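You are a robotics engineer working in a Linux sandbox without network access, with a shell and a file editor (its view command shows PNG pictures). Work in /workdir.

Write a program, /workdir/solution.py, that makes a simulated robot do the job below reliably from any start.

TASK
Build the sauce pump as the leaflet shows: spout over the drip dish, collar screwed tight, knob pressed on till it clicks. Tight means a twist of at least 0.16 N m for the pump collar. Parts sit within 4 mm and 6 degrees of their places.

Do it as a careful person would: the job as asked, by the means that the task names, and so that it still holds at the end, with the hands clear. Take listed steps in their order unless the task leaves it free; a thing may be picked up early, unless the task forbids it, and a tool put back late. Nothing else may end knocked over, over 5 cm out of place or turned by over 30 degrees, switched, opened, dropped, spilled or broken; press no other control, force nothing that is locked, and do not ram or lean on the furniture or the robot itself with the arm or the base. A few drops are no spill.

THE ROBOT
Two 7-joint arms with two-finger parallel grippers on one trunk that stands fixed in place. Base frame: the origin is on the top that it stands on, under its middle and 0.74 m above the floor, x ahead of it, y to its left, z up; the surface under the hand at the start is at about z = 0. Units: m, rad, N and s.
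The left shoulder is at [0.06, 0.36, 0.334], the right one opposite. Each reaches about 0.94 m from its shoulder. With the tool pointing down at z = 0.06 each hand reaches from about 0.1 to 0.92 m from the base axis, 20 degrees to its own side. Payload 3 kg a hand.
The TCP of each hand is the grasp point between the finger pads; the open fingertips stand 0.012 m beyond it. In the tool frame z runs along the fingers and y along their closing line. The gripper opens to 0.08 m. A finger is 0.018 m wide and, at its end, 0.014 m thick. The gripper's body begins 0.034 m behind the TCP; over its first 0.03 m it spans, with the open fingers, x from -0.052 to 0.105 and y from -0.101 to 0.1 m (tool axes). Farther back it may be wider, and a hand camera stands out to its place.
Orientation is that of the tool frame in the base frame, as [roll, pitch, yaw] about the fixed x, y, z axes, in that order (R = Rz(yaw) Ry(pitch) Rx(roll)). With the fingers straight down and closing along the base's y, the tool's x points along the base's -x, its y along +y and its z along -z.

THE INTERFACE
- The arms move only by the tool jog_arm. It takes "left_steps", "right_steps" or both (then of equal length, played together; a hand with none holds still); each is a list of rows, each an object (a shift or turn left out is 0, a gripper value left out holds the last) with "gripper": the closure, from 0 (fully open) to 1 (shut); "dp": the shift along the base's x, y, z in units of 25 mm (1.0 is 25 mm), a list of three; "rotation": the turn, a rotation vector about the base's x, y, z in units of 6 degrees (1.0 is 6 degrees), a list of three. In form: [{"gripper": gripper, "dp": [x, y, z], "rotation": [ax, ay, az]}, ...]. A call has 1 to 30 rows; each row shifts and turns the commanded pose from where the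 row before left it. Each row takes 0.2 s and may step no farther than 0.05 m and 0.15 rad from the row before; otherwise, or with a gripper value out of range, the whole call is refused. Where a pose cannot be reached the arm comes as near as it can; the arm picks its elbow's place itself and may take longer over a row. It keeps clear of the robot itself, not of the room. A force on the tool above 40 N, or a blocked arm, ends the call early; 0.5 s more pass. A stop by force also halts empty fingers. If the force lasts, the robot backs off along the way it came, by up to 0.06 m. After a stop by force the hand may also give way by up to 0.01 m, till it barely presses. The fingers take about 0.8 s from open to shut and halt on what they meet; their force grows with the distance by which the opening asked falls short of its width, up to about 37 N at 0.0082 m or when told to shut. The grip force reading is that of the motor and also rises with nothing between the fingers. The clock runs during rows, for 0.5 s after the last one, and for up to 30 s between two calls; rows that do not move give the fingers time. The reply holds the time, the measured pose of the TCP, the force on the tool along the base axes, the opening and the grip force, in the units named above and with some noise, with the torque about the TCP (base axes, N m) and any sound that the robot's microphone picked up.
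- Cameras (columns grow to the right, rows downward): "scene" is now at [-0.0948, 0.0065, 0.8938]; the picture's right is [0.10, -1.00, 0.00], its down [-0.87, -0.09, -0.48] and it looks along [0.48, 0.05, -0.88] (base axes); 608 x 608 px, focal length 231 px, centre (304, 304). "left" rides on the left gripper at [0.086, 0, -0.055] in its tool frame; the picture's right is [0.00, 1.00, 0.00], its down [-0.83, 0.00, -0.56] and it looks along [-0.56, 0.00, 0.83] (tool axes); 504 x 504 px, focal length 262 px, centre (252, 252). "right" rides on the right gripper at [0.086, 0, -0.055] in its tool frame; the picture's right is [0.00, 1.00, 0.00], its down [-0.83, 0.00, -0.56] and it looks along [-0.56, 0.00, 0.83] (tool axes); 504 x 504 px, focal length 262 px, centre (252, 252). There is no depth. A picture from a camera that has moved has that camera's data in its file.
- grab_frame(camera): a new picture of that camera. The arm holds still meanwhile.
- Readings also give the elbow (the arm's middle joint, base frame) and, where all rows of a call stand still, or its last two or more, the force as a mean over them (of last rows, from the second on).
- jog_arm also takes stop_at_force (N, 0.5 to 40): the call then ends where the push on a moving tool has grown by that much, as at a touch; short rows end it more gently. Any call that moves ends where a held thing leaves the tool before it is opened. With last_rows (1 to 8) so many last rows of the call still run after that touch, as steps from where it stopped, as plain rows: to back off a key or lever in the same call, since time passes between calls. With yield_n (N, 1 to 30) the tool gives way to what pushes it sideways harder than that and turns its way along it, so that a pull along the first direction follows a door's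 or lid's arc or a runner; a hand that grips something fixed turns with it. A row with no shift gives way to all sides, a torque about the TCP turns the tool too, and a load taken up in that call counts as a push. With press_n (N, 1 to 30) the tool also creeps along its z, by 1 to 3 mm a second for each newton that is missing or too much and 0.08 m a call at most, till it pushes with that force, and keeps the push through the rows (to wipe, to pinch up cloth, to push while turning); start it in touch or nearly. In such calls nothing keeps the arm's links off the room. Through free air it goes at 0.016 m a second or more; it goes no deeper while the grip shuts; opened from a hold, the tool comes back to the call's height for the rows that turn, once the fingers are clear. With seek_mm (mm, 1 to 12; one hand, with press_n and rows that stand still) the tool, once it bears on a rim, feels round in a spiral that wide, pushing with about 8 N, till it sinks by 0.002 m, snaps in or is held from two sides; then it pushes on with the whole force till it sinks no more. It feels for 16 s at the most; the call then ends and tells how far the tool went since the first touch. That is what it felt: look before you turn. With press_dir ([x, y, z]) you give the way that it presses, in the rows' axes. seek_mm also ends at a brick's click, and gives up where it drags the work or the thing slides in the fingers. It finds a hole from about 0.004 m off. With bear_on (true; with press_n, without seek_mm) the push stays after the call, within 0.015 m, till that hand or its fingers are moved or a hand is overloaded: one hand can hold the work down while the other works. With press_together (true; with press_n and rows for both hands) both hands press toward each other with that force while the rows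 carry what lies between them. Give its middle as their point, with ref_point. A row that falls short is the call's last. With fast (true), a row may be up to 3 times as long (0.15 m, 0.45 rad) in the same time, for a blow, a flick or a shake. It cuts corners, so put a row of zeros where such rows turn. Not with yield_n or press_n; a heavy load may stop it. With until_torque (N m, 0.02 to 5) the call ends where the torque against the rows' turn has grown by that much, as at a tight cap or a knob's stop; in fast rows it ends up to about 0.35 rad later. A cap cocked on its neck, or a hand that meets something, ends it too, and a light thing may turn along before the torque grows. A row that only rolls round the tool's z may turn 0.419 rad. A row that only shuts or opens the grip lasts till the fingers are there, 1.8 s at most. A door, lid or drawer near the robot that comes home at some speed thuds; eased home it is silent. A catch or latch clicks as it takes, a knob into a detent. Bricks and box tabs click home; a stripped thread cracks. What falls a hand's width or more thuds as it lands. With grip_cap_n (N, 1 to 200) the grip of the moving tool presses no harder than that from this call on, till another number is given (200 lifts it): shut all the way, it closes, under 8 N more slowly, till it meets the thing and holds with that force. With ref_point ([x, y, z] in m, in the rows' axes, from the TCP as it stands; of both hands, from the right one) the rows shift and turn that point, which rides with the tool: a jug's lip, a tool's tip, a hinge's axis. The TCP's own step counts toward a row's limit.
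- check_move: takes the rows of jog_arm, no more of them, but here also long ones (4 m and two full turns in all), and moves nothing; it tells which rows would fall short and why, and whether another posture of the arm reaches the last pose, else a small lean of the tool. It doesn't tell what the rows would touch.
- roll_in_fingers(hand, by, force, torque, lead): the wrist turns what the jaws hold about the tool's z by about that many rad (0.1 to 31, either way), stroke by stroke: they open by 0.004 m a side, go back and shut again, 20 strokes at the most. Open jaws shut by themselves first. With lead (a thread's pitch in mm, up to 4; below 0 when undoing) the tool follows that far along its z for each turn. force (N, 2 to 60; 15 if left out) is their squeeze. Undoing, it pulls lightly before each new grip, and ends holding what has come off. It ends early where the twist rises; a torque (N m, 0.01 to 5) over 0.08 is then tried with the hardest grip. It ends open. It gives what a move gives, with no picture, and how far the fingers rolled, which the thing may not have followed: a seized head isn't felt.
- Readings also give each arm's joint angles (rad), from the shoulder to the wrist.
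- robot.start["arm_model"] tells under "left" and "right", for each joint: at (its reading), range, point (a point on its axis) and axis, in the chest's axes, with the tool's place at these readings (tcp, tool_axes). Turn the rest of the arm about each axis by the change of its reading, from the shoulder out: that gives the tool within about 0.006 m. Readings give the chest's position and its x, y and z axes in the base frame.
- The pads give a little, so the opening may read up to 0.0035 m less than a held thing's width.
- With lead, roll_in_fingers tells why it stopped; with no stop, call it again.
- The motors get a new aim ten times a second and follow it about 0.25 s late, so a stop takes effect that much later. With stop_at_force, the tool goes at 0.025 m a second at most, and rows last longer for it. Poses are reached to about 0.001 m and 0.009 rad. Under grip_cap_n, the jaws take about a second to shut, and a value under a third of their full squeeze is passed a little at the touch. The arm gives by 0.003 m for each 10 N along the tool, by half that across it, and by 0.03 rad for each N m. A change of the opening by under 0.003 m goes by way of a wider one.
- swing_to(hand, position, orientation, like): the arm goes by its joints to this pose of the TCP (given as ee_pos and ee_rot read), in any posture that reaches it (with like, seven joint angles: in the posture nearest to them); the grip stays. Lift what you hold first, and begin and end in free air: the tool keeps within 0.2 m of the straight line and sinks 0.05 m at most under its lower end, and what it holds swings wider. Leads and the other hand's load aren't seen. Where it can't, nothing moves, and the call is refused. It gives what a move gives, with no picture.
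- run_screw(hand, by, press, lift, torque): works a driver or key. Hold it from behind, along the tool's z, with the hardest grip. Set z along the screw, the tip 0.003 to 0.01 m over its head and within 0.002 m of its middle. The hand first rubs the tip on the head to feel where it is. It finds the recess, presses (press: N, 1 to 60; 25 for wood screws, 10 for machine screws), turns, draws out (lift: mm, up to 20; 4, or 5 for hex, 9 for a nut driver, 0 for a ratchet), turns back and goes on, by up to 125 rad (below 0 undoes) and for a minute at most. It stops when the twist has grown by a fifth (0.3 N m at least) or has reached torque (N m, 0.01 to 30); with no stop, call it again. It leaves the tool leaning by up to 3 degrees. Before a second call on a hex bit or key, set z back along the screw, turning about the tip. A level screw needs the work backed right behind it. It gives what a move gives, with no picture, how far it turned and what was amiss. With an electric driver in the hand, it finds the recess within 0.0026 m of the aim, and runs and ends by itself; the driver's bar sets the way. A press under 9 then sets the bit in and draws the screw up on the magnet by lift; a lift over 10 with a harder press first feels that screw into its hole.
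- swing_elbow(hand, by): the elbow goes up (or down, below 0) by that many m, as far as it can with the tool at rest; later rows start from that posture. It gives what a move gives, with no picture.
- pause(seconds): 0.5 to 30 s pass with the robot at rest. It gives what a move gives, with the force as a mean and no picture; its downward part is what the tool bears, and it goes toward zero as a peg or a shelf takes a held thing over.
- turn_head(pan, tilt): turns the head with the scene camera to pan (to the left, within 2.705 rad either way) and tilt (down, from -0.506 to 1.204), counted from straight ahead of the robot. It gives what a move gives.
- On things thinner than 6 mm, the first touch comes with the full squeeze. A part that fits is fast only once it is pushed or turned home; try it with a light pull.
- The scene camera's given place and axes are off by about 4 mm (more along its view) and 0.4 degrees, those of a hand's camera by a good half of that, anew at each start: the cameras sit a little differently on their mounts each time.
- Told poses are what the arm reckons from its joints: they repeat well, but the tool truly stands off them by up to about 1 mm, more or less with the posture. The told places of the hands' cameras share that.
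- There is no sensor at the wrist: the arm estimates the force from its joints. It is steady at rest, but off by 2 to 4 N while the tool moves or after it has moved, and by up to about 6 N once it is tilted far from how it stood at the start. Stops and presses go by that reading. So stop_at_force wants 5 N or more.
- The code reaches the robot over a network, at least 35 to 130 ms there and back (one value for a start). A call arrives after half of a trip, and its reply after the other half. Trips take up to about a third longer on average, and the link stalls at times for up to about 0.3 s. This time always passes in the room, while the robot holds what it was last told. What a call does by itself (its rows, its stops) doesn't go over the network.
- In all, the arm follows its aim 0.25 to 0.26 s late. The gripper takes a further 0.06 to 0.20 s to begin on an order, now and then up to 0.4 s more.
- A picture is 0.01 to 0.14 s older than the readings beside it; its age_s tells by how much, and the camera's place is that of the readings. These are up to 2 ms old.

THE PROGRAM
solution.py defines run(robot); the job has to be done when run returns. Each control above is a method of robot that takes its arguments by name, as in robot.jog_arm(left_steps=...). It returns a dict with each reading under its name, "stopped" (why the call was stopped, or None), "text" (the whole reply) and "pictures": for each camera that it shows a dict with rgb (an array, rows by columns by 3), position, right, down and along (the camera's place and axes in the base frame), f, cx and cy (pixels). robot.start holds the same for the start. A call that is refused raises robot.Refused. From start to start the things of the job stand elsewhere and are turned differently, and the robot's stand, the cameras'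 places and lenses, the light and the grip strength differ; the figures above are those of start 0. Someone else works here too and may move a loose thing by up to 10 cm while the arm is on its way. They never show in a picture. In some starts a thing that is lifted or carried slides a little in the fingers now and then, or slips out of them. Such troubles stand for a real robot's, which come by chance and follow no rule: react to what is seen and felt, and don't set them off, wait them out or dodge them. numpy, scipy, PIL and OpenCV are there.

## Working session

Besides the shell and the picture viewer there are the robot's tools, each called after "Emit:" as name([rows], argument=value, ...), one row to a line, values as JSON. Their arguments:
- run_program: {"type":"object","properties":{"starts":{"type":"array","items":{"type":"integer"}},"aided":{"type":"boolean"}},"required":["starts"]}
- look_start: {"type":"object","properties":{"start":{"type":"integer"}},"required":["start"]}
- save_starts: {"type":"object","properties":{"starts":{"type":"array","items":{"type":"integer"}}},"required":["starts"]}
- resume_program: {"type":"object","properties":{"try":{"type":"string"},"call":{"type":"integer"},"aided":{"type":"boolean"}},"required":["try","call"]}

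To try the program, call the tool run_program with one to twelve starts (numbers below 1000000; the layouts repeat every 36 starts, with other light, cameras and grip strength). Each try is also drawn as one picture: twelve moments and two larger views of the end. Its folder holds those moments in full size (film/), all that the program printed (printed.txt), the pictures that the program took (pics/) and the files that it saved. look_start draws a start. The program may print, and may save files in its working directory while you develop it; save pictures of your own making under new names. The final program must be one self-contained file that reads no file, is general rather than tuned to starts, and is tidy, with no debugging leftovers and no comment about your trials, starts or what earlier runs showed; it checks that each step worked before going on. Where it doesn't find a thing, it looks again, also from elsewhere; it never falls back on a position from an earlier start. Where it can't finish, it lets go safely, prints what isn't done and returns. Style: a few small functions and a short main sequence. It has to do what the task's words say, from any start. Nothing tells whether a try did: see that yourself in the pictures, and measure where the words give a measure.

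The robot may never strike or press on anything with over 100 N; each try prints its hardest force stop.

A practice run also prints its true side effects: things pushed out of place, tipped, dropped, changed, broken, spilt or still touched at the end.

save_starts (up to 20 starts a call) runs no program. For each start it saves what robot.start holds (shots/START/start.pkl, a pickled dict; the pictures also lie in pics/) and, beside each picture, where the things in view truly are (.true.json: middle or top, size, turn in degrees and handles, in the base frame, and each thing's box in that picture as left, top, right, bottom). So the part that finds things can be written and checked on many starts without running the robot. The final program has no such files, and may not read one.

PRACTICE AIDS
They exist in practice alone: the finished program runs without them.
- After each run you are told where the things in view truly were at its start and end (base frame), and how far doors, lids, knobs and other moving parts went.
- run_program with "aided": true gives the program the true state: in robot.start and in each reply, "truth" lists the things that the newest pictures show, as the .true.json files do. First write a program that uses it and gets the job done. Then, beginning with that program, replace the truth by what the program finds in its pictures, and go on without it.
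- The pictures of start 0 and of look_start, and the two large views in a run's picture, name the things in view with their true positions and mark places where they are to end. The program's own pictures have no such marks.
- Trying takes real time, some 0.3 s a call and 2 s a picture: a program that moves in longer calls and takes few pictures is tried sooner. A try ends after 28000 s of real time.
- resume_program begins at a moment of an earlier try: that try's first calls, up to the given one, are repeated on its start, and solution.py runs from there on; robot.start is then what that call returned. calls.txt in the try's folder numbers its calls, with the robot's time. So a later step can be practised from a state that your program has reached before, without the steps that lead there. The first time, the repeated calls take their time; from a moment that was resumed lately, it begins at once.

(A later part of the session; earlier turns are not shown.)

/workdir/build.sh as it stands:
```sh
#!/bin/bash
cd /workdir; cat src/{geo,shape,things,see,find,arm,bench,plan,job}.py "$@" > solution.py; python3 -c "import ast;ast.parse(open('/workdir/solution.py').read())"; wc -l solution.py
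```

```bash
cd /workdir && cat src/plan.py src/job.py
```

```text
# ---------------------------------------------------------------- planning

Grip = namedtuple("Grip", "name pose width")  # a part's pose in the tool frame, and its width there in mm
Grasp = namedtuple("Grasp", "tool grip opening cost")
ROUND, TILTS = np.arange(0, 360, 15), np.arange(-180, 180, 15)
GRIPS = {  # grip point and width in mm, turns of the closing line about the part's axis, cost
    "jar": [((0, 0, 104), 58, (0, 180), 0)] + [((x, 0, 105), 3, (90, 270), 2) for x in (-58, 58)],
    "body": [((0, 0, 130), 35, ROUND, 0)],
    "ball": [((0, 0, 8), 16, ROUND, 0)],
    "spring": [((0, 0, 65), 26, ROUND, 0)],
    "plunger": [((0, 0, 82), 12, ROUND, 0), ((0, 0, 72), 12, ROUND, .3)],
    "collar": [((0, 0, 16.5), 46, ROUND, 0), ((0, 0, 10), 46, ROUND, .2)],
    "knob": [((0, 0, 20), 38, ROUND, 0)],
}


def backed(tools, distances, way=None):
    """Each tool pose drawn back by the distances, along its own axis or along a way in base axes."""
    steps = np.array(distances)[:, None]
    return tools[:, None] @ shift(-Z * steps) if way is None else shift(way * steps) @ tools[:, None]


def free_grasps(bench, tools, width):
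    """For each tool pose: the least rise and widest opening that let the hand come in freely, and their cost."""
    left = np.arange(len(tools))
    for extra, rise in ((e, r) for e in (18, 10) for r in (0, .002, .004, .006, .008, .01)):
        tried, hand = shift(Z * rise) @ tools[left], gripper(min(80, width + extra))
        room = tool_room(hand, None, tried, bench.obstacles())
        free = room > .0015
        room[free] = tool_room(hand, None, backed(tried[free], [.005, .012, .022, .035, .05, .07]), bench.obstacles()).min(1)
        free &= room > .003
        for k in np.flatnonzero(free):
            yield left[k], tried[k], min(80, width + extra), 40 * rise + 4 / extra + .003 / room[k]
        left = left[~free]


def grasps(bench, name):
    """The ways to take hold of a part where it is."""
    ends = [np.eye(4), spin(X, 180) @ shift(-.075 * Z)] if name == "spring" else [np.eye(4)]
    for P, (point, width, turns, cost) in ((bench.things[name] @ end, grip) for end in ends for grip in GRIPS[name]):
        level = np.degrees(np.arctan2(P[2, 1], P[2, 0])) if turns is ROUND else 0
        phi, theta = (a.ravel() for a in np.meshgrid(np.add(turns, level), TILTS))
        tools = P @ shift(np.divide(point, 1000)) @ spin(Z, phi) @ spin(Y, theta) @ DOWN @ shift(-.0025 * Z)
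        costs = cost + np.sin(np.radians(theta) / 2) ** 2 * 3 + (theta > 15) * .5 + 1 + tools[:, 2, 2] + 2 * np.abs(tools[:, 2, 1])
        keep = np.flatnonzero((tools[:, 2, 2] < -.45) & (np.abs(tools[:, 2, 1]) < .45))
        for k, tool, opening, price in free_grasps(bench, tools[keep], width):
            yield Grasp(tool, Grip(name, inv(tool) @ P, width), opening, costs[keep[k]] + price + RANDOM.random() * bench.mishaps)


def set_down(bench, arm, grip, goals, rise):
    """The cheapest way to lower a held part onto one of the goal poses: its cost, that goal and the posture above it."""
    tools = goals @ inv(grip.pose)
    paths = np.concatenate([backed(tools, [rise, rise / 2, 0], Z), backed(tools, [.035, .07])], 1)
    keep = np.flatnonzero(tools[:, 2, 2] < .05)
    keep = keep[tool_room(gripper(min(80, grip.width + 10)), None, paths[keep], bench.obstacles(grip.name)).min(1) > .0004]
    keep = keep[tool_room(gripper(grip.width), grip, paths[keep, 0], bench.obstacles(grip.name)) > .005][:48]
    if not len(keep):
        return np.inf, None, None
    track, cost = bench.postures(arm, paths[keep], grip)
    return cost.min(), goals[keep[cost.argmin()]], track[cost.argmin(), 0]


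def choose(bench, name, goals, rise):
    """The cheapest arm, grasp and posture with which a part can also be set down at a goal, or None."""
    found = [g for g in grasps(bench, name) if ((goals @ inv(g.grip.pose))[:, 2, 2] < .05).any()]
    tools, options = np.array([g.tool for g in found]).reshape(-1, 4, 4), []
    paths = np.concatenate([backed(tools, [0, .035, .07]), backed(tools, [.03, .06], Z)], 1)
    for arm in bench.arms if found else ():
        track, cost = bench.postures(arm, paths)
        options += [(c + g.cost, arm, g, q[2]) for c, g, q in zip(cost, found, track) if c < np.inf]
    least, best = np.inf, None
    for cost, arm, grasp, posture in sorted(options, key=lambda option: option[0]):
        if cost + .4 > least:
            break
        cost += set_down(bench, arm, grasp.grip, goals, rise)[0]
        if cost < least:
            least, best = cost, (arm, grasp, posture)
    return best


def clearings(bench, name, tilt):
    """Poses just over free parts of the table, in which a part leans by that many degrees."""
    shape = SHAPES[name]
    places = np.mgrid[.14:.54:.02, -.42:.44:.02, 0:1].T.reshape(-1, 3)
    around = [*bench.obstacles(name), (TRUNK, np.eye(4))]
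    room = np.min([s.distance(carry(inv(T), places + z * Z), .2) for s, T in around for z in (.004, .05)], 0)
    merit, chosen = np.minimum(room, .09) - .05 * norm(places - [.35, 0, 0], axis=1), []
    while len(chosen) < 3:
        chosen.append(places[merit.argmax()])
        merit[norm(places - chosen[-1], axis=1) < .08] = -1
    attitudes = spin(X, tilt) @ spin(Z, ROUND if tilt else ONE) @ shift(-shape.middle)
    attitudes = shift(Z * (.0005 - shape.lowest(attitudes))[:, None]) @ attitudes
    poses = (shift(np.array(chosen))[:, None, None] @ spin(Z, ROUND[::2])[:, None] @ attitudes).reshape(-1, 4, 4)
    return poses[np.min([shape.room(poses, *thing) for thing in around], 0) > .008]


# ---------------------------------------------------------------- looking round

VANTAGES = [((.42, .25, .36), 120, 15), ((.33, -.08, .34), 80, 10), ((.25, .18, .36), 0, 30), ((.33, .44, .34), -80, 15)]


def park(bench):
    for arm in sorted(bench.arms, key=lambda arm: -norm(arm.q - PARK)):
        bench.travel(arm, PARK)


def survey(bench, wander):
    """Pictures of the whole table from both hands, from the usual vantages or from others."""
    views = []
    if bench.things:
        park(bench)
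    bench.things["unseen"] = np.eye(4)
    try:
        park(bench)
        for arm, side in zip(bench.arms, (1, -1)):
            bench.grip(arm, .08)
            for eye, azimuth, lean in VANTAGES:
                eye = np.multiply(eye, [1, side, 1]) + wander * RANDOM.uniform(-1, 1, (8, 3)) * [.1, .1, .02]
                attitude = spin(Z, side * azimuth + wander * RANDOM.uniform(-70, 70, 8)) @ spin(Y, lean) @ DOWN
                track, cost = bench.postures(arm, (shift(eye) @ attitude @ shift(-LENS[:3, 3]))[:, None])
                if cost.min() < np.inf:
                    bench.travel(arm, track[cost.argmin(), 0])
                    views.append(bench.look(arm))
            bench.travel(arm, PARK)
    finally:
        del bench.things["unseen"]
    return views


def take_stock(bench, needed):
    """Find what stands on the table, looking again from elsewhere until the stand and the needed part are found."""
    views, things = [], bench.things
    for wander in (0, 1, 1):
        views += survey(bench, wander or bench.mishaps > 1)
        stays = lambda n: n in things and n not in PARTS and support(SHAPES[n], things[n], views, placed(things, n)) > .35
        names = [name for name in LOOKS if name not in bench.built and not stays(name)]
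        for name in names:
            things.pop(name, None)
        for name in names:
            misled = lambda T: sum(n == name and norm(T[:3, 3] - at) < .015 for n, at in bench.empty)
            found = sorted(search(name, views, things), key=misled)
            if found:
                things[name] = found[0]
            if found and name == "stand":
                calibrate(bench.arms, views, things)
                things.update((part, seat(bench, SEATS[part].host, SEATS[part].rest)) for part in bench.built)
        if needed in things and "stand" in things:
            return
    raise Trouble(f"the {needed if 'stand' in things else 'stand'} can't be found")


def sight(bench, name, views):
    """Fit a loose part afresh from close by; one that isn't there any more is forgotten."""
    old = bench.things.pop(name)
    T = refit(name, old, views, bench.things, (.003, .003, .001, .03, .03, .08), (.01, .01, .001, .03, .03, .25))
    if rating(name, T, views, bench.things) < LOOKS[name][2] * 1.1:
        bench.empty.append((name, old[:3, 3]))
        raise Trouble(f"the {name} isn't where it was")
    bench.things[name] = rested(name, T, bench.things) if name == "ball" else T


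def sight_built(bench, name, views, height=None):
    """Fit the stand and the parts on it, up to the named one, from close by; with a height, that one may be far off."""
    things, host = bench.things, SEATS[name].host
    prior = shift(things[name][:3, 3] * [1, 1, 0]) @ spin(Z, heading(things[name]))
    if host:
        before = things[host]
        sight_built(bench, host, views)
        place = seat(bench, host, height or SEATS[name].rest)
        prior = shift(Z * place[2, 3]) @ shift((things[host] - before)[:3, 3] * [1, 1, 0]) @ prior if name in PARTS[:2] else place
    side, up, lean = SEATS[name].play
    tight = np.array([side / 1000, side / 1000, up / 1000, lean, lean, .02])
    loose = np.maximum(tight, [.003, .003, .003, .04, .04, .04]) if height else tight * [1.5, 1.5, 1, 1, 1, 1.5]
    things[name] = refit(name, prior, views, things, tight, loose, hub=0 * X)
    good, size = matched(SHAPES[name], things[name], views, placed(things, name))
    if (height or not host) and good < .25 * size - 20:
        raise Trouble(f"the {name} isn't seen in its place")


def sight_load(bench, arm):
    """See how the part sits in the fingers; gives the view."""
    view, (name, pose, width) = bench.look(arm), arm.load
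    T = refit(name, arm.T @ pose, [view], bench.things, (.001, .0007, .001, .01, .02, .03),
              (.004, .0007, .005, .015, .15, .04), arm.T, inv(pose)[:3, 3])
    if arm.opening < .004 and (width > 4 or support(SHAPES[name], T, [view], []) < .25):
        arm.load = None
        raise Trouble(f"the {name} has slipped out of the fingers")
    arm.load = arm.load._replace(pose=inv(arm.T) @ T)
    view.screens.append((SHAPES[name], T))
    return view


# ---------------------------------------------------------------- handling

LEANS = (0, 60, 75, 90)


def move(bench, arm, T, force=15):
    """Glide through what should be free air."""
    stopped = bench.glide(arm, T, stop_at_force=force)
    if stopped:
        raise Trouble(f"the {arm.hand} hand was {stopped}")


def let_go(bench, arm):
    """Open the fingers a little and draw back."""
    bench.grip(arm, arm.opening + .011)
    arm.load = None
    bench.glide(arm, arm.T @ shift(-.07 * Z), stop_at_force=20)


def approach(bench, name, goals, rise):
    """Bring an open hand in front of a part; gives the arm and the grasp, or None if no grasp serves the goals."""
    for _ in range(4):
        plan = choose(bench, name, goals, rise)
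        if not plan:
            return None
        (arm, grasp, posture), before = plan, bench.things[name]
        bench.travel(bench.other(arm), PARK)
        bench.grip(arm, grasp.opening / 1000)
        bench.travel(arm, posture)
        sight(bench, name, [bench.look(arm)])
        hand, tool = gripper(grasp.opening), bench.things[name] @ inv(before) @ grasp.tool
        tool = shift(Z * max(0, .0012 - hand.lowest(tool))) @ tool
        room = tool_room(hand, None, backed(tool[None], [0, .012, .025, .04, .055]), bench.obstacles()).min()
        if room > -.0005 and norm(gap(grasp.tool, tool) / [.01, .01, .01, .15, .15, .15]) < 1:
            return arm, grasp._replace(tool=tool)
    raise Trouble(f"the {name} doesn't keep its place")


def pick(bench, name, goals, rise):
    """Take up a part so that it can go to one of the goals; gives the arm, or None if no grasp serves them."""
    arm, grasp = approach(bench, name, goals, rise) or (None, None)
    if arm:
        move(bench, arm, grasp.tool @ shift(-.055 * Z))
        bench.glide(arm, grasp.tool, stop_at_force=10)
        if norm(gap(arm.T, grasp.tool)[:3]) > .003:
            raise Trouble(f"the hand is blocked on its way to the {name}")
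        bench.grip(arm, 0)
        if not -5 < 1000 * arm.opening - grasp.grip.width < 3:
            raise Trouble(f"the fingers missed the {name}")
        arm.load, way = grasp.grip, gap(bench.things.pop(name), goals[0])
        sight_load(bench, arm)
        move(bench, arm, shift(Z * (way[2] + rise if norm(way[:2]) < .02 else .06)) @ arm.T, 25)
    return arm


def hover(bench, arm, goals, rise):
    """Carry the held part above the handiest of the goal poses; gives that goal."""
    sight_load(bench, arm)
    cost, goal, posture = set_down(bench, arm, arm.load, goals, rise)
    if cost == np.inf:
        raise Trouble(f"the {arm.load.name} can't be set down as it is held")
    bench.travel(arm, posture)
    return goal


def put_aside(bench, arm):
    """Set the held part on a free piece of the table, as upright as its grip allows."""
    name = arm.load.name
    options = (clearings(bench, name, tilt) for tilt in LEANS)
    goals = next((goals for goals in options if set_down(bench, arm, arm.load, goals, .05)[0] < np.inf), np.zeros((0, 4, 4)))
    goal = hover(bench, arm, goals, .05)
    sight_load(bench, arm)
    move(bench, arm, shift(.03 * Z) @ goal @ inv(arm.load.pose))
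    bench.glide(arm, shift(-.001 * Z) @ goal @ inv(arm.load.pose), stop_at_force=6)
    let_go(bench, arm)
    if goal[2, 2] > .99:
        bench.things[name] = goal


def rearrange(bench, name):
    """Lay a part down more upright or in a handier place."""
    lean = np.degrees(np.arccos(np.clip(bench.things[name][2, 2], -1, 1)))
    for tilt in LEANS:
        arm = (tilt == 0 or tilt < lean - 20) and pick(bench, name, clearings(bench, name, tilt), .05)
        if arm:
            return put_aside(bench, arm)
    del bench.things[name]
    raise Trouble(f"no hand can take hold of the {name}")


# ---------------------------------------------------------------- building

Seat = namedtuple("Seat", "host stages rest turns play")
SEATS = {  # what a part sits on; over what, and at which heights in mm, it is lined up on its way down and then let go;
    # the height at which it rests; its turns; and its play there: mm sideways, mm upward and rad of lean
    "stand": Seat(None, [], 0, ONE, (2, 1.5, .005)),
    "jar": Seat("stand", [("stand", 125), ("stand", 105), ("stand", 15)], 15, (0, 180), (1.5, .3, .003)),
    "body": Seat("jar", [("jar", 150), ("jar", 42), ("jar", 27)], 27, ONE, (2, .7, .004)),
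    "ball": Seat("body", [("body", 195), ("body", 180), ("body", 171)], 30, ROUND, None),
    "spring": Seat("body", [("body", 190), ("body", 173), ("body", 158), ("body", 125)], 35, ROUND, None),
    "plunger": Seat("body", [("body", 190), ("body", 173), ("body", 158), ("body", 110)], 110, ROUND, (.5, .3, .012)),
    "collar": Seat("body", [("plunger", 236), ("plunger", 204), ("body", 173), ("body", 162)], 162, ROUND, (1, .5, .01)),
    "knob": Seat("plunger", [("plunger", 236), ("plunger", 219), ("plunger", 203)], 202, ROUND, (1, .5, .01)),
}


def seat(bench, host, height, turns=0):
    """Upright poses at that height in line with the top of the host."""
    T, top = bench.things[host], SHAPES[host].corners[:, 2].max()
    at = spot(T, top * Z) + Z * ((height - SEATS[host].rest) / 1000 - top)
    return shift(at) @ spin(Z, heading(T) + np.array(turns))


def targets(bench, name):
    """The poses in which a part may be let go, and how far above them it is first lined up."""
    (_, first), *_, (host, last) = SEATS[name].stages
    return seat(bench, host, last, SEATS[name].turns), (first - last) / 1000


def line_up(bench, arm, host, height):
    """The tool pose that holds the part over its host at that height."""
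    tools = seat(bench, host, height, SEATS[arm.load.name].turns) @ inv(arm.load.pose)
    return tools[norm(gap(arm.T, tools)[:, 3:], axis=1).argmin()]


def descend(bench, arm):
    """Ease the held part into its seat, pecking in a widening spiral round a rim in the way; tells whether it got there."""
    stages, jams, views = SEATS[arm.load.name].stages, Counter(), []
    for (host, _), (_, below) in zip(stages, stages[1:]):
        for lift in (0, *[.003] * 15):
            views = views[:1] + [sight_load(bench, arm)]
            sight_built(bench, host, views)
            T = shift(spot(turn(2.4 * jams[host] * Z), .0008 * jams[host] ** .5 * X)) @ line_up(bench, arm, host, below)
            if norm(gap(arm.T, T)[3:]) > .25:
                return False
            held = (arm.T @ arm.load.pose - T @ arm.load.pose)[2, 3]
            move(bench, arm, shift(Z * (held + lift)) @ T)
            bench.glide(arm, shift(-.001 * Z) @ T, pace=.0015, stop_at_force=6)
            if arm.T[2, 3] < T[2, 3] + .0022:
                break
            jams[host] += 1
        else:
            return False
    return True


def clicked(bench, arm):
    """Press the knob on; tells whether its click was heard."""
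    bench.jog(arm, [{}] * 5, press_n=10, press_dir=[0, 0, -1])
    return "snap" in bench.heard or "click" in bench.heard


def insert(bench, arm):
    """Put the held part into its seat, drawing it back and lining it up anew where it doesn't go in."""
    name = arm.load.name
    for _ in range(3):
        hover(bench, arm, *targets(bench, name))
        bench.heard = ""
        if descend(bench, arm) and (name != "knob" or clicked(bench, arm)):
            return
        move(bench, arm, shift(Z * (SEATS[name].stages[0][1] / 1000 - (arm.T @ arm.load.pose)[2, 3])) @ arm.T, 25)
    raise Trouble(f"the {name} doesn't go in")


def confirm(bench, arm, name, height):
    """See, or hear, that a part that was let go sits in its place."""
    things, host = bench.things, SEATS[name].host
    things[name] = seat(bench, host, height)
    if name in ("ball", "spring"):
        if "thud" not in bench.heard and search(name, survey(bench, 0), things):
            del things[name]
            raise Trouble(f"the {name} hasn't dropped into the body")
        return
    sight_built(bench, name, [bench.look(arm)], height)
    off = gap(seat(bench, host, height), things[name])
    if norm(off[:3]) > .004 or norm(off[3:]) > .1:
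        raise Trouble(f"the {name} sits {1000 * norm(off[:3]):.0f} mm and {np.degrees(norm(off[3:])):.0f} degrees off its place")


def install(bench, name):
    """Find a part, take it up and build it in, laying it down in between where that is the only way."""
    for _ in range(4):
        if name not in bench.things or "stand" not in bench.things or bench.mishaps > 1:
            take_stock(bench, name)
        arm = pick(bench, name, *targets(bench, name))
        if arm:
            insert(bench, arm)
            let_go(bench, arm)
            return confirm(bench, arm, name, SEATS[name].rest)
        rearrange(bench, name)
    raise Trouble(f"the {name} can't be held so that it goes in")


def straddle(bench):
    """Bring an open, upright hand down round the collar as far as the plunger's rod allows; gives the arm."""
    above = lambda: seat(bench, "body", 181, ROUND) @ DOWN
    plans = [(arm, *bench.postures(arm, backed(above(), [0, .035, .07]))) for arm in bench.arms]
    arm, track, cost = min(plans, key=lambda plan: plan[2].min() - .2 * norm(plan[0].q - PARK))
    if cost.min() == np.inf:
        raise Trouble("no hand reaches the collar from above")
    bench.travel(bench.other(arm), PARK)
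    bench.grip(arm, .058)
    bench.travel(arm, track[cost.argmin(), -1])
    for height in (.045, .005):
        sight_built(bench, "body", [bench.look(arm)])
        T = above()[norm(gap(arm.T, above())[:, 3:], axis=1).argmin()]
        move(bench, arm, shift(Z * max(height, arm.T[2, 3] - T[2, 3] - .01)) @ T)
        move(bench, arm, shift(Z * height) @ T)
    bench.glide(arm, shift(-.005 * Z) @ T, pace=.001, stop_at_force=5)
    move(bench, arm, shift(.0005 * Z) @ arm.T)
    return arm


def roll(bench, arm, angle, pace, **options):
    """Turn the tool about its own axis; gives how far it turned and whether it was stopped."""
    before, n = arm.q[6], min(30, 1 + int(abs(angle) / pace))
    rows = [{"rotation": (arm.told[:3, 2] * np.degrees(angle) / n / 6).tolist()}] * n
    stopped = bench.jog(arm, rows, **options)["stopped"]
    return arm.q[6] - before, stopped


def screw(bench, arm, angle):
    """Turn the collar by strokes, at most by that angle; gives how far it went and whether it got tight."""
    first, last = (arm.low[6] + .45, arm.high[6] - .45)[::1 if angle > 0 else -1]
    turned = firm = 0
    for _ in range(30):
        bench.grip(arm, .056)
        roll(bench, arm, first - arm.q[6], .4)
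        bench.grip(arm, 0)
        if not .041 < arm.opening < .049:
            raise Trouble("the fingers missed the collar")
        part, stopped = roll(bench, arm, .8 if firm else last - arm.q[6], .06, until_torque=.25 if angle > 0 else .8)
        turned, firm = turned + part, firm + 1 if stopped else 0
        if firm == 3 or abs(turned) > abs(angle):
            break
    return turned, firm == 3


def tighten(bench, name):
    """Screw the collar down until the twist rises well over what is asked three times running; undo one that binds early."""
    arm = straddle(bench)
    turned, tight = screw(bench, arm, 10 * np.pi)
    let_go(bench, arm)
    if not tight:
        raise Trouble("the collar doesn't get tight")
    try:
        confirm(bench, arm, name, 154)
    except Trouble:
        screw(bench, straddle(bench), -turned)
        raise


# ---------------------------------------------------------------- the job

def recover(bench):
    """After a mishap: put down what is held and draw the hands out of the clutter."""
    for arm in bench.arms:
        try:
            if arm.load:
                put_aside(bench, arm)
        except Trouble:
            if arm.load:
                bench.glide(arm, shift(-Z * (tool_room(arm.shape(), arm.load, arm.T[None], [])[0] + .001)) @ arm.T, stop_at_force=6)
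        if arm.load or bench.room(arm, arm.q[None]) < .015:
            let_go(bench, arm)


def persist(bench, step, name):
    """Try a step until it has worked."""
    for bench.mishaps in range(8):
        try:
            return step(bench, name)
        except Trouble as trouble:
            print(f"Mishap: {trouble}.")
            recover(bench)
    raise Trouble(f"could not {step.__name__} the {name}")


def raise_hands(bench):
    rows = {f"{arm.hand}_steps": [{"dp": [0, 0, (.4 - arm.T[2, 3]) / .025 / 6]}] * 6 for arm in bench.arms}
    bench.call("jog_arm", **rows)


def run(robot):
    bench = Bench(robot)
    steps = [(install, name) for name in PARTS[:-1]] + [(tighten, "collar"), (install, "knob")]
    raise_hands(bench)
    try:
        while steps:
            persist(bench, *steps[0])
            bench.built.append(steps.pop(0)[1])
        park(bench)
    except Trouble as trouble:
        print(f"Stopped: {trouble}. Not done: " + (", ".join(f"{step.__name__} {name}" for step, name in steps) or "parking the arms"))
```

```bash
cd /workdir && cat dbg.py && cat ev2.py diag.py rl.py ed.py && ./build.sh dbg.py
```

```text
# ================================================================ DEV ONLY
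import pickle, time, traceback
np.set_printoptions(precision=4, suppress=True, linewidth=160)
NAMES = {'pump stand':'stand','sauce jar':'jar','pump body':'body','valve ball':'ball','pump spring':'spring','pump plunger':'plunger','pump collar':'collar','pump knob':'knob','pump leaflet':'leaflet','press base':'press'}
LOG, ST = [], {'truth': {}, 't': 0, 'n': 0, 'pics': []}
def say(*a): print(f"[{ST['n']:3d} {ST['t']:6.1f}]", *a, flush=True)
def _truth(r):
    if r.get('truth'):
        ST['truth'] = {NAMES.get(x['name'], x['name']): x for x in r['truth']}
_call = Bench.call
def call(self, control, **k):
    ST['n'] += 1
    r = _call(self, control, **k); ST['t'] = r.get('t', ST['t'])
    rows = k.get('left_steps') or k.get('right_steps') or []
    d = np.sum([x.get('dp', [0, 0, 0]) for x in rows], 0) * 25 if rows else ''
    hand = 'L' if 'left_steps' in k or k.get('hand') == 'left' else 'R'; a = self.arms[hand == 'R']
    opts = {x: y for x, y in k.items() if 'steps' not in x and x not in ('position', 'orientation', 'like', 'hand')}
    heard = [l for l in r['text'].splitlines() if l.startswith('heard')]
    say('   ', hand, control, len(rows) or '', np.round(d, 1) if rows else '', rows[0].get('gripper', '') if rows else '', opts or '', '->', (a.T[:3, 3] * 1000).round(1), f'w{a.opening*1000:.1f}', 'F', np.round(r[a.hand + '_ft_force'], 1), r['stopped'] or '', heard or '')
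    return r
Bench.call = call
def look(self, arm):
    ST['n'] += 1
    r = self.robot.grab_frame(camera=arm.hand); _truth(r); p = r['pictures'][arm.hand]
    view = View(p, arm); arm.bias = gap(arm.told, view.tool); view.idx = len(ST['pics'])
    ST['pics'].append(dict({k: v for k, v in p.items() if k != 'rgb'}, png=cv2.imencode('.png', p['rgb'])[1], hand=arm.hand, opening=arm.opening, truth=ST['truth'], told=arm.told, call=ST['n']))
    return view
Bench.look = look
def versus(name, T):
    x = ST['truth'].get(name)
    if not x or T is None: return ''
    c = carry(T, SHAPES[name].corners); mid = spot(T, SHAPES[name].middle)
    return f"| err {((mid - x['centre']) * 1000).round(1)} tilt {np.degrees(np.arccos(np.clip(T[2,2],-1,1))):.1f}/{x['tilt']} yaw {heading(T):.0f}/{x['yaw']}"
_refit = refit
def refit(name, T, views, things, tight, loose, axes=np.eye(4), hub=None):
    P = _refit(name, T, views, things, tight, loose, axes, hub); g = gap(T @ shift(SHAPES[name].middle), P @ shift(SHAPES[name].middle))
    LOG.append(dict(kind=traceback.extract_stack()[-2].name, name=name, T=T, P=P, views=[(v.idx, v.arm.mount, [(n, S) for (s, S) in v.screens[1:] for n in SHAPES if SHAPES[n] is s]) for v in views], things=dict(things), tight=tight, loose=loose, axes=axes, hub=hub))
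    if (name != 'stand' or 'jar' not in things) and not (name == 'jar' and 'body' in things and LOG[-1]['kind']=='sight_built'): say(f"#{len(LOG)-1}", LOG[-1]['kind'], name, 'moved', (g[:3] * 1000).round(1), np.degrees(g[3:]).round(1), f"sup {support(SHAPES[name], P, telling(name, views), placed(things, name)):.2f} " + (f"rat {rating(name, P, views, things):.2f}" if LOG[-1]['kind']=='sight' else ''), versus(name, P))
    return P
_search = search
def search(name, views, things):
    f = _search(name, views, things); say('search', name, len(f), f[0][:3, 3] if f else '', versus(name, f[0]) if f else ''); return f
_choose = choose
def choose(bench, name, goals, rise):
    t0 = time.process_time(); p = _choose(bench, name, goals, rise)
    say('choose', name, f'{time.process_time()-t0:.1f}s', p and (p[0].hand, 'axis', p[1].tool[:3, 2].round(2), 'open', p[1].opening, round(p[1].cost, 2))); return p
_persist = persist
def persist(bench, step, name):
    say('=====', step.__name__, name); ST['bench'] = bench
    try: return _persist(bench, step, name)
    finally: ST.setdefault('states', []).append((ST['n'], step.__name__, name, dict(bench.things), [a.mount for a in bench.arms]))
_run = run
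def run(robot):
    _truth(robot.start)
    try: _run(robot)
    except Exception: traceback.print_exc(); print(traceback.format_exc())
    finally:
        say('END cpu', round(time.process_time())); pickle.dump((LOG, ST['pics'], ST.get('states')), open('log.pkl', 'wb'))
# offline planner test on the fitted worlds with a teleporting robot
import os; os.environ['OMP_NUM_THREADS']=os.environ['OPENBLAS_NUM_THREADS']='1'
exec(open('dev2.py').read()); cv2.setNumThreads(1)
NS=[0]
def swing(self,arm,a,b): arm.q=b; arm.told=arm.form(b)[0]; NS[0]+=1
Bench.swing=swing
def tele(arm,T): q,ok=arm.solve(T[None],arm.q[None],rounds=15); arm.q=q[0]; arm.told=T; return ok[0]
def deg(c): return round(float(np.degrees(np.arccos(np.clip(c,-1,1)))))
for i in map(int,sys.argv[1:]):
    b=Bench(Fake(i)); W,M=pickle.load(open(f'fits/{i}.pkl','rb')); out=[]; t0=time.time()
    for a in b.arms: tele(a,shift(Z*(.4-a.T[2,3]))@a.T)
    b.look=lambda arm: 1; b.grip=lambda arm,o,f=0: setattr(arm,'opening',min(o,.08))
    NS[0]=0; V=survey(b,0); out.append(f'views {len(V)} sw {NS[0]} {time.time()-t0:.0f}s')
    b.things.update({n:rested(n,T,W) for n,T in W.items()})
    for n in PARTS:
        t1=time.time(); NS[0]=0
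        try:
            for rep in range(3):
                goals,rise=targets(b,n); plan=choose(b,n,goals,rise); relay=False
                if not plan:
                    lean=deg(b.things[n][2,2]); relay=True
                    for tilt in LEANS:
                        if tilt==0 or tilt<lean-20:
                            goals,rise=clearings(b,n,tilt),.05; plan=choose(b,n,goals,rise)
                            if plan: break
                    out.append(f'{n}:RELAY{lean}>{tilt if plan else None}')
                    if not plan: break
                a,g,q=plan; b.travel(b.other(a),PARK); a.opening=g.opening/1000; b.travel(a,q); tele(a,g.tool); a.opening=g.grip.width/1000
                a.load=g.grip; del b.things[n]; tele(a,shift(.06*Z)@a.T)
                c,goal,q2=set_down(b,a,a.load,goals,rise); b.travel(a,q2); T=goal@inv(g.grip.pose); tele(a,T); a.load=None; a.opening+=.01; tele(a,T@shift(-.07*Z))
                out.append(f"{n[:2]}:{a.hand[0]} {deg(-g.tool[2,2])}>{deg(-T[2,2])*int(np.sign(T[2,0]+1e-6))} c{g.cost:.1f}+{c:.1f} s{NS[0]}"+(f' {time.time()-t1:.0f}s' if time.time()-t1>8 else ''))
                if not relay: break
                b.things[n]=goal; out.append(str(goal[:2,3].round(2)))
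        except Trouble as e: out.append(f'{n}:TROUBLE {e} {a.hand} load={bool(a.load)} from {a.q.round(1)} to {(q2 if a.load else q).round(1)} rooms {b.room(a,np.array([a.q,q2 if a.load else q]))}'); [swing(b,a,0,PARK) for a in b.arms]; [setattr(a,'load',None) for a in b.arms]
        b.things[n]=seat(b,SEATS[n].stages[-1][0],SEATS[n].rest)
    print(i,f'{time.time()-t0:.0f}s',' | '.join(out),flush=True)
exec(open('ev2.py').read().split('for i in map')[0])
def world(i,n):
    b=Bench(Fake(i)); W,M=pickle.load(open(f'fits/{i}.pkl','rb')); b.things.update({m:rested(m,T,W) for m,T in W.items()})
    for m in PARTS[:PARTS.index(n)]: b.things[m]=seat(b,SEATS[m].stages[-1][0],SEATS[m].rest)
    for a in b.arms: swing(b,a,0,PARK)
    return b
def why(b,arm,q,hand=None,load=None,k=3):
    hand=hand or arm.shape(); load=load or arm.load; other=b.other(arm); q=q[None]
    tools,c=arm.form(q); ot,oc=other.form(other.q); R={}
    def put(n,v): v=np.ravel(v); R[f'{n}[{v.argmin()}]']=v.min()
    put('ball-bounds',np.minimum(c-BOUNDS[0],BOUNDS[1]-c).min(-1)-arm.radii)
    for n,T in b.things.items(): put('ball-'+n,SHAPES[n].distance(carry(inv(T),c),.12)-arm.radii)
    put('ball-ohand',other.shape().distance(carry(inv(ot),c),.12)-arm.radii)
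    put('ball-trunk',TRUNK.distance(c[...,5:,:],.12)-arm.radii[5:]-.005)
    put('ball-oball',(norm(c[...,None,:]-oc,axis=-1)-other.radii).min(-1)-arm.radii-.015)
    put('ball-self',(norm(c[...,-6:,None,:]-c[...,None,:3,:],axis=-1)-arm.radii[:3]).min(-1)-.06)
    near=np.concatenate([c[...,:7,:],np.broadcast_to(oc,c.shape)],-2)
    for w,sh,P in [('hand',hand,tools)]+([('load',SHAPES[load.name],tools@load.pose)] if load else []):
        co=carry(P,sh.corners)[...,:2]; put(w+'-bounds',np.minimum(co-BOUNDS[0,:2],BOUNDS[1,:2]-co).min(-1).min())
        put(w+'-balls',sh.distance(carry(inv(P),near),.12)-np.r_[arm.radii[:7],other.radii+.015])
        put(w+'-ohand',sh.room(P,other.shape(),ot)-.02); put(w+'-trunk',sh.room(P,TRUNK,np.eye(4))); put(w+'-floor',sh.lowest(P))
        for n,T in b.things.items(): put(w+'-'+n,sh.room(P,SHAPES[n],T))
    return ' '.join(f'{n} {v*1000:.0f}' for n,v in sorted(R.items(),key=lambda x:x[1])[:k])
def topmap(b,extra=[],c=(.33,0),s=640,w=.9):
    im=np.full((s,s,3),235,np.uint8); px=lambda p:np.int32(np.stack([s/2-(p[:,1]-c[1])*s/w,s/2-(p[:,0]-c[0])*s/w],1))
    items=[(SHAPES[n],T,n) for n,T in b.things.items()]+[(TRUNK,np.eye(4),'')]
    for sh,T,n in sorted(items,key=lambda x:carry(x[1],x[0].corners)[:,2].max()*(x[2] not in PARTS)+(x[2] in PARTS)):
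        for p in sorted((carry(T,p) for p in sh.pieces),key=lambda p:p[:,2].max()):
            g=int(220-min(p[:,2].max(),.2)*700); col=(g,g,255) if n in PARTS else (g,g,g)
            cv2.fillConvexPoly(im,cv2.convexHull(px(p)),col); cv2.polylines(im,[cv2.convexHull(px(p))],True,(60,60,60))
    for sh,T in extra:
        for p in sh.pieces: cv2.polylines(im,[cv2.convexHull(px(carry(T,p)))],True,(0,140,0))
    return im
import os; os.environ['OMP_NUM_THREADS']=os.environ['OPENBLAS_NUM_THREADS']='1'
exec(open('/workdir/dev2.py').read())
_L={}
def runlog(r,s):
    if (r,s) not in _L: _L[r,s]=pickle.load(open(glob.glob(f'/workdir/runs/*{r}_start{s}/log.pkl')[0],'rb'))
    return _L[r,s]
def pview(pic,mount=np.eye(4),screens=()):
    c=Cam(pic['hand']); c.mount=mount; c.opening=pic['opening']
    v=View(dict(pic,rgb=cv2.imdecode(pic['png'],1)),c); v.screens+= [(SHAPES[n],T) for n,T in screens]; v.truth=pic['truth']; return v
def entry(r,s,k):
    LOG,pics,_=runlog(r,s); e=LOG[k]; return e,[pview(pics[i],m,sc) for i,m,sc in e['views']]
if __name__=='__main__' and sys.argv[0].endswith('rl.py'):
    I=[]
    for a in sys.argv[1:]:
        r,s,ks=a.split(':')
        for k in ks.split(','):
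            raw=k.endswith('r'); st=k.endswith('s'); k=int(k.rstrip('rs')); e,V=entry(r,s,k); v=V[-1]; sh=SHAPES[e['name']]
            if st: v=v.stencil(LOOKS[e['name']][0])
            im=draw(v,[] if raw else [(sh,e['P'])],float(os.environ.get('S',1.6)),(spot(e['P'],sh.middle),420)).astype(np.uint8)
            cv2.putText(im,f'{s}#{k}',(5,20),0,.6,(0,255,255),2); I.append(im)
    grid(I,min(len(I),int(os.environ.get('N',3))))
def rep(f,old,new):
    s=open(f'/workdir/src/{f}.py').read(); assert s.count(old)==1,(f,old[:60],s.count(old)); open(f'/workdir/src/{f}.py','w').write(s.replace(old,new))
def between(f,a,b,new):
    s=open(f'/workdir/src/{f}.py').read(); i=s.index(a); j=s.index(b,i+1) if b else len(s); open(f'/workdir/src/{f}.py','w').write(s[:i]+new+s[j:])
1413 solution.py
```

View /workdir/start0/pics/000_scene.png

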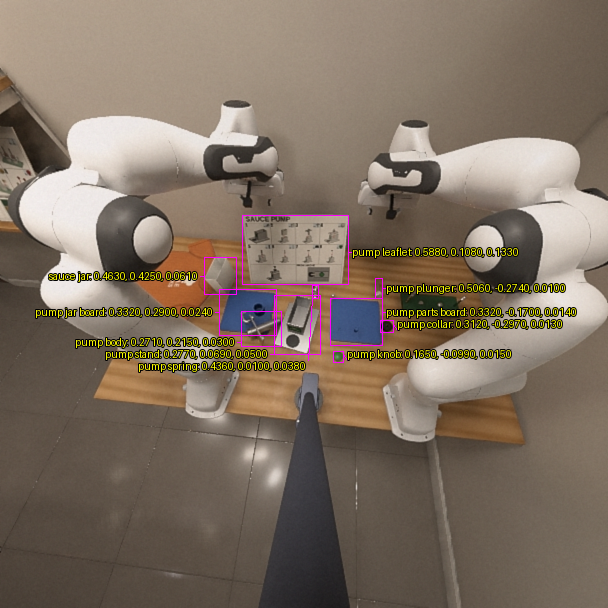

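Emit:
run_program(starts=[7,3], aided=true)

```text
start 7: the program ran to its end; ended at 1572 s after 1259 calls; force stops 0; side effects: none; picture: runs/021_start7/film.png
truly, at the start (base frame, m): pump stand middle [0.313, 0.085, 0.05], turned -88.0 degrees; sauce jar middle [0.409, 0.386, 0.066], turned 88.0 degrees; pump body middle [0.311, 0.24, 0.078], turned -90.0 degrees; valve ball middle [0.399, -0.032, 0.008], turned -126.0 degrees; pump spring middle [0.411, -0.126, 0.046], turned 99.0 degrees; pump plunger middle [0.181, -0.273, 0.052], turned 146.0 degrees; pump collar middle [0.137, -0.205, 0.009], turned -14.0 degrees; pump knob middle [0.37, -0.204, 0.023], turned -59.0 degrees; pump leaflet middle [0.592, 0.115, 0.133], turned -93.0 degrees; pump jar board middle [0.332, 0.29, 0.024], turned -90.0 degrees; pump parts board middle [0.351, -0.195, 0.014], turned -95.0 degrees; press base middle [0.432, -0.49, 0.051], turned -90.0 degrees
truly, at the end (base frame, m): pump stand middle [0.313, 0.085, 0.05], turned -88.0 degrees; sauce jar middle [0.342, 0.087, 0.073], turned 92.0 degrees; pump body middle [0.322, 0.087, 0.097], turned -89.0 degrees; pump plunger middle [0.343, 0.088, 0.162], turned 107.0 degrees; pump collar middle [0.343, 0.087, 0.17], turned 177.0 degrees; pump knob middle [0.37, -0.204, 0.023], turned -59.0 degrees; pump leaflet middle [0.592, 0.115, 0.133], turned -93.0 degrees; pump jar board middle [0.332, 0.29, 0.024], turned -90.0 degrees; pump parts board middle [0.351, -0.195, 0.014], turned -95.0 degrees
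237 1547.4]     L jog_arm 14 [0 0 0]   -> [342.4  87.9 180.4] w55.9 F [-0.4 -0.4 -0.4]  
[1238 1548.9]     L jog_arm 1 [0 0 0] 1.0  -> [342.4  87.9 180.4] w44.8 F [-0.6 -0.5 -0.3]  
[1239 1549.7]     L jog_arm 8 [0 0 0]  {'until_torque': 0.25} -> [342.4  87.9 180.4] w44.8 F [-0.5 -0.5 -0.2]  
[1240 1550.6]     L jog_arm 1 [0 0 0] 0.30000000000000004  -> [342.4  87.9 180.4] w55.9 F [-0.7 -0.5 -0.4]  
[1241 1551.4]     L jog_arm 14 [0 0 0]   -> [342.4  87.9 180.4] w55.9 F [-0.3 -0.5 -0.2]  
[1242 1553.1]     L jog_arm 1 [0 0 0] 1.0  -> [342.4  87.9 180.4] w44.8 F [-0.6 -0.6 -0.4]  
[1243 1553.9]     L jog_arm 8 [0 0 0]  {'until_torque': 0.25} -> [342.4  87.9 180.4] w44.8 F [-0.5 -0.6 -0.4]  
[1244 1554.8]     L jog_arm 1 [0 0 0] 0.30000000000000004  -> [342.4  87.9 180.4] w55.9 F [-0.4 -0.6 -0.4]  
[1245 1555.6]     L jog_arm 14 [0 0 0]   -> [342.4  87.9 180.4] w55.9 F [-0.4 -0.7 -0.3]  
[1246 1557.1]     L jog_arm 1 [0 0 0] 1.0  -> [342.4  87.9 180.4] w44.8 F [-0.1 -0.7 -0.4]  
[1247 1557.9]     L jog_arm 8 [0 0 0]  {'until_torque': 0.25} -> [342.4  87.9 180.4] w44.8 F [-0.2 -0.4 -0.3]  
[1248 1559.4]     L jog_arm 1 [0 0 0] 0.30000000000000004  -> [342.4  87.9 180.4] w55.9 F [-0.2 -0.3 -0.5]  
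[1249 1560.2]     L jog_arm 14 [0 0 0]   -> [342.4  87.9 180.4] w55.9 F [-0.3 -0.6 -0.5]  
[1250 1561.8]     L jog_arm 1 [0 0 0] 1.0  -> [342.4  87.9 180.4] w44.8 F [-0.2 -0.8 -0.7]  
[1251 1562.6]     L jog_arm 8 [0 0 0]  {'until_torque': 0.25} -> [342.4  87.9 180.4] w44.8 F [-0.3 -0.7 -0.7]  
[1252 1564.1]     L jog_arm 1 [0 0 0] 0.30000000000000004  -> [342.4  87.9 180.4] w55.9 F [-0.5 -0.6 -0.7]  
[1253 1564.9]     L jog_arm 14 [0 0 0]   -> [342.4  87.9 180.4] w55.9 F [-0.5 -0.7 -0.7]  
[1254 1566.3]     L jog_arm 1 [0 0 0] 1.0  -> [342.4  87.9 180.4] w44.8 F [-0.6 -0.6 -0.7]  
[1255 1567.1]     L jog_arm 8 [0 0 0]  {'until_torque': 0.25} -> [342.4  87.9 180.4] w44.8 F [-0.7 -0.7 -0.7]  
[1256 1568.6]     L jog_arm 1 [0 0 0] 0.3025  -> [342.4  87.9 180.4] w55.9 F [-0.6 -0.7 -0.9]  
[1257 1569.7]     L jog_arm 4 [ 0.2  0.6 70. ]  {'stop_at_force': 20} -> [341.9  87.4 194.4] w55.9 F [ 0.4 -1.  -3.1]  
Mishap: the collar doesn't get tight.
[1258 1570.7]     L jog_arm 1 [0 0 0] 0.16374999999999995  -> [342.   87.4 194.3] w66.9 F [ 0.5 -1.2 -2.9]  
[1259 1571.5]     L jog_arm 4 [ 0.2  0.6 70. ]  {'stop_at_force': 20} -> [342.   87.4 194.3] w66.9 F [ 0.6 -1.4 -2.8]  
Stopped: could not tighten the collar. Not done: tighten collar, install knob
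[1259 1571.5] END cpu 96

start 3: the program ran to its end; ended at 1998 s after 1366 calls; force stops 0; side effects: pump plunger is still touched; picture: runs/021_start3/film.png
truly, at the start (base frame, m): pump stand middle [0.242, 0.005, 0.05], turned -105.0 degrees; sauce jar middle [0.234, 0.213, 0.066], turned 167.0 degrees; pump body middle [0.429, 0.086, 0.025], turned 171.0 degrees; valve ball middle [0.336, -0.329, 0.016], turned 81.0 degrees; pump spring middle [0.414, -0.049, 0.038], turned -135.0 degrees; pump plunger middle [0.345, -0.228, 0.06], turned -99.0 degrees; pump collar middle [0.167, -0.167, 0.009], turned 76.0 degrees; pump knob middle [0.421, -0.139, 0.023], turned 25.0 degrees; pump leaflet middle [0.592, 0.01, 0.133], turned -90.0 degrees; pump parts board middle [0.342, -0.226, 0.014], turned -92.0 degrees; pump jar board middle [0.332, 0.24, 0.024], turned -90.0 degrees; press base middle [0.432, -0.54, 0.051], turned -90.0 degrees
truly, at the end (base frame, m): pump stand middle [0.242, 0.005, 0.05], turned -105.0 degrees; sauce jar middle [0.272, -0.003, 0.073], turned -106.0 degrees; pump body middle [0.238, 0.02, 0.097], turned -116.0 degrees; pump plunger middle [0.257, 0.011, 0.162], turned -136.0 degrees; pump collar middle [0.257, 0.011, 0.163], turned -129.0 degrees; pump knob middle [0.421, -0.139, 0.023], turned 25.0 degrees; pump jar board middle [0.332, 0.24, 0.024], turned -90.0 degrees; pump parts board middle [0.342, -0.226, 0.014], turned -92.0 degrees; pump leaflet middle [0.592, 0.01, 0.133], turned -90.0 degrees
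  L jog_arm 14 [0 0 0]   -> [256.5  13.  180.4] w56.1 F [ 0.   0.7 -1.3]  
[1345 1974.9]     L jog_arm 1 [0 0 0] 1.0  -> [256.4  13.  180.4] w45.1 F [ 0.1  0.6 -0.9]  
[1346 1975.7]     L jog_arm 8 [0 0 0]  {'until_torque': 0.25} -> [256.4  13.  180.4] w45.1 F [-0.1  0.6 -1.1]  
[1347 1977.3]     L jog_arm 1 [0 0 0] 0.30000000000000004  -> [256.5  13.  180.4] w56.1 F [ 0.3  0.5 -1.3]  
[1348 1978.1]     L jog_arm 14 [0 0 0]   -> [256.4  13.  180.4] w56.1 F [ 0.4  0.6 -1.1]  
[1349 1980.1]     L jog_arm 1 [0 0 0] 1.0  -> [256.4  13.  180.4] w45.1 F [ 0.2  0.6 -1.3]  
[1350 1981.0]     L jog_arm 8 [0 0 0]  {'until_torque': 0.25} -> [256.4  13.  180.4] w45.1 F [ 0.3  0.5 -1.1]  
[1351 1982.2]     L jog_arm 1 [0 0 0] 0.30000000000000004  -> [256.5  13.  180.4] w56.1 F [ 0.7  0.4 -1. ]  
[1352 1983.1]     L jog_arm 14 [0 0 0]   -> [256.5  13.  180.4] w56.1 F [ 0.6  0.3 -1.1]  
[1353 1984.6]     L jog_arm 1 [0 0 0] 1.0  -> [256.4  13.  180.4] w45.1 F [ 0.4  0.3 -1. ]  
[1354 1985.5]     L jog_arm 8 [0 0 0]  {'until_torque': 0.25} -> [256.4  13.  180.4] w45.1 F [ 0.3  0.3 -0.8]  
[1355 1986.6]     L jog_arm 1 [0 0 0] 0.30000000000000004  -> [256.4  13.  180.4] w56.1 F [ 0.4  0.4 -0.8]  
[1356 1987.4]     L jog_arm 14 [0 0 0]   -> [256.4  13.  180.4] w56.1 F [ 0.6  0.4 -0.7]  
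[1357 1989.2]     L jog_arm 1 [0 0 0] 1.0  -> [256.4  13.  180.4] w45.1 F [ 0.7  0.3 -0.7]  
[1358 1990.0]     L jog_arm 8 [0 0 0]  {'until_torque': 0.25} -> [256.4  13.  180.4] w45.1 F [ 0.7  0.3 -0.4]  
[1359 1991.1]     L jog_arm 1 [0 0 0] 0.30000000000000004  -> [256.4  13.  180.4] w56.1 F [ 0.9  0.3 -0.6]  
[1360 1991.9]     L jog_arm 14 [0 0 0]   -> [256.4  13.  180.4] w56.1 F [ 1.   0.3 -0.6]  
[1361 1993.5]     L jog_arm 1 [0 0 0] 1.0  -> [256.4  13.  180.4] w45.1 F [ 1.   0.5 -0.3]  
[1362 1994.3]     L jog_arm 8 [0 0 0]  {'until_torque': 0.25} -> [256.4  13.  180.4] w45.1 F [ 1.1  0.4 -0.4]  
[1363 1995.4]     L jog_arm 1 [0 0 0] 0.29875000000000007  -> [256.4  13.  180.4] w56.1 F [ 1.2  0.4 -0.4]  
[1364 1996.2]     L jog_arm 4 [ 1.4  0.8 70. ]  {'stop_at_force': 20} -> [256.4  13.  180.4] w56.1 F [ 1.1  0.5 -0.4]  
Mishap: the collar doesn't get tight.
[1365 1997.3]     L jog_arm 1 [0 0 0] 0.16125000000000012  -> [256.4  13.  180.4] w67.1 F [ 1.1  0.5 -0.5]  
[1366 1998.2]     L jog_arm 4 [ 1.4  0.8 70. ]  {'stop_at_force': 20} -> [256.4  13.  180.4] w67.1 F [ 1.   0.3 -0.5]  
Stopped: could not tighten the collar. Not done: tighten collar, install knob
[1366 1998.2] END cpu 164
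```

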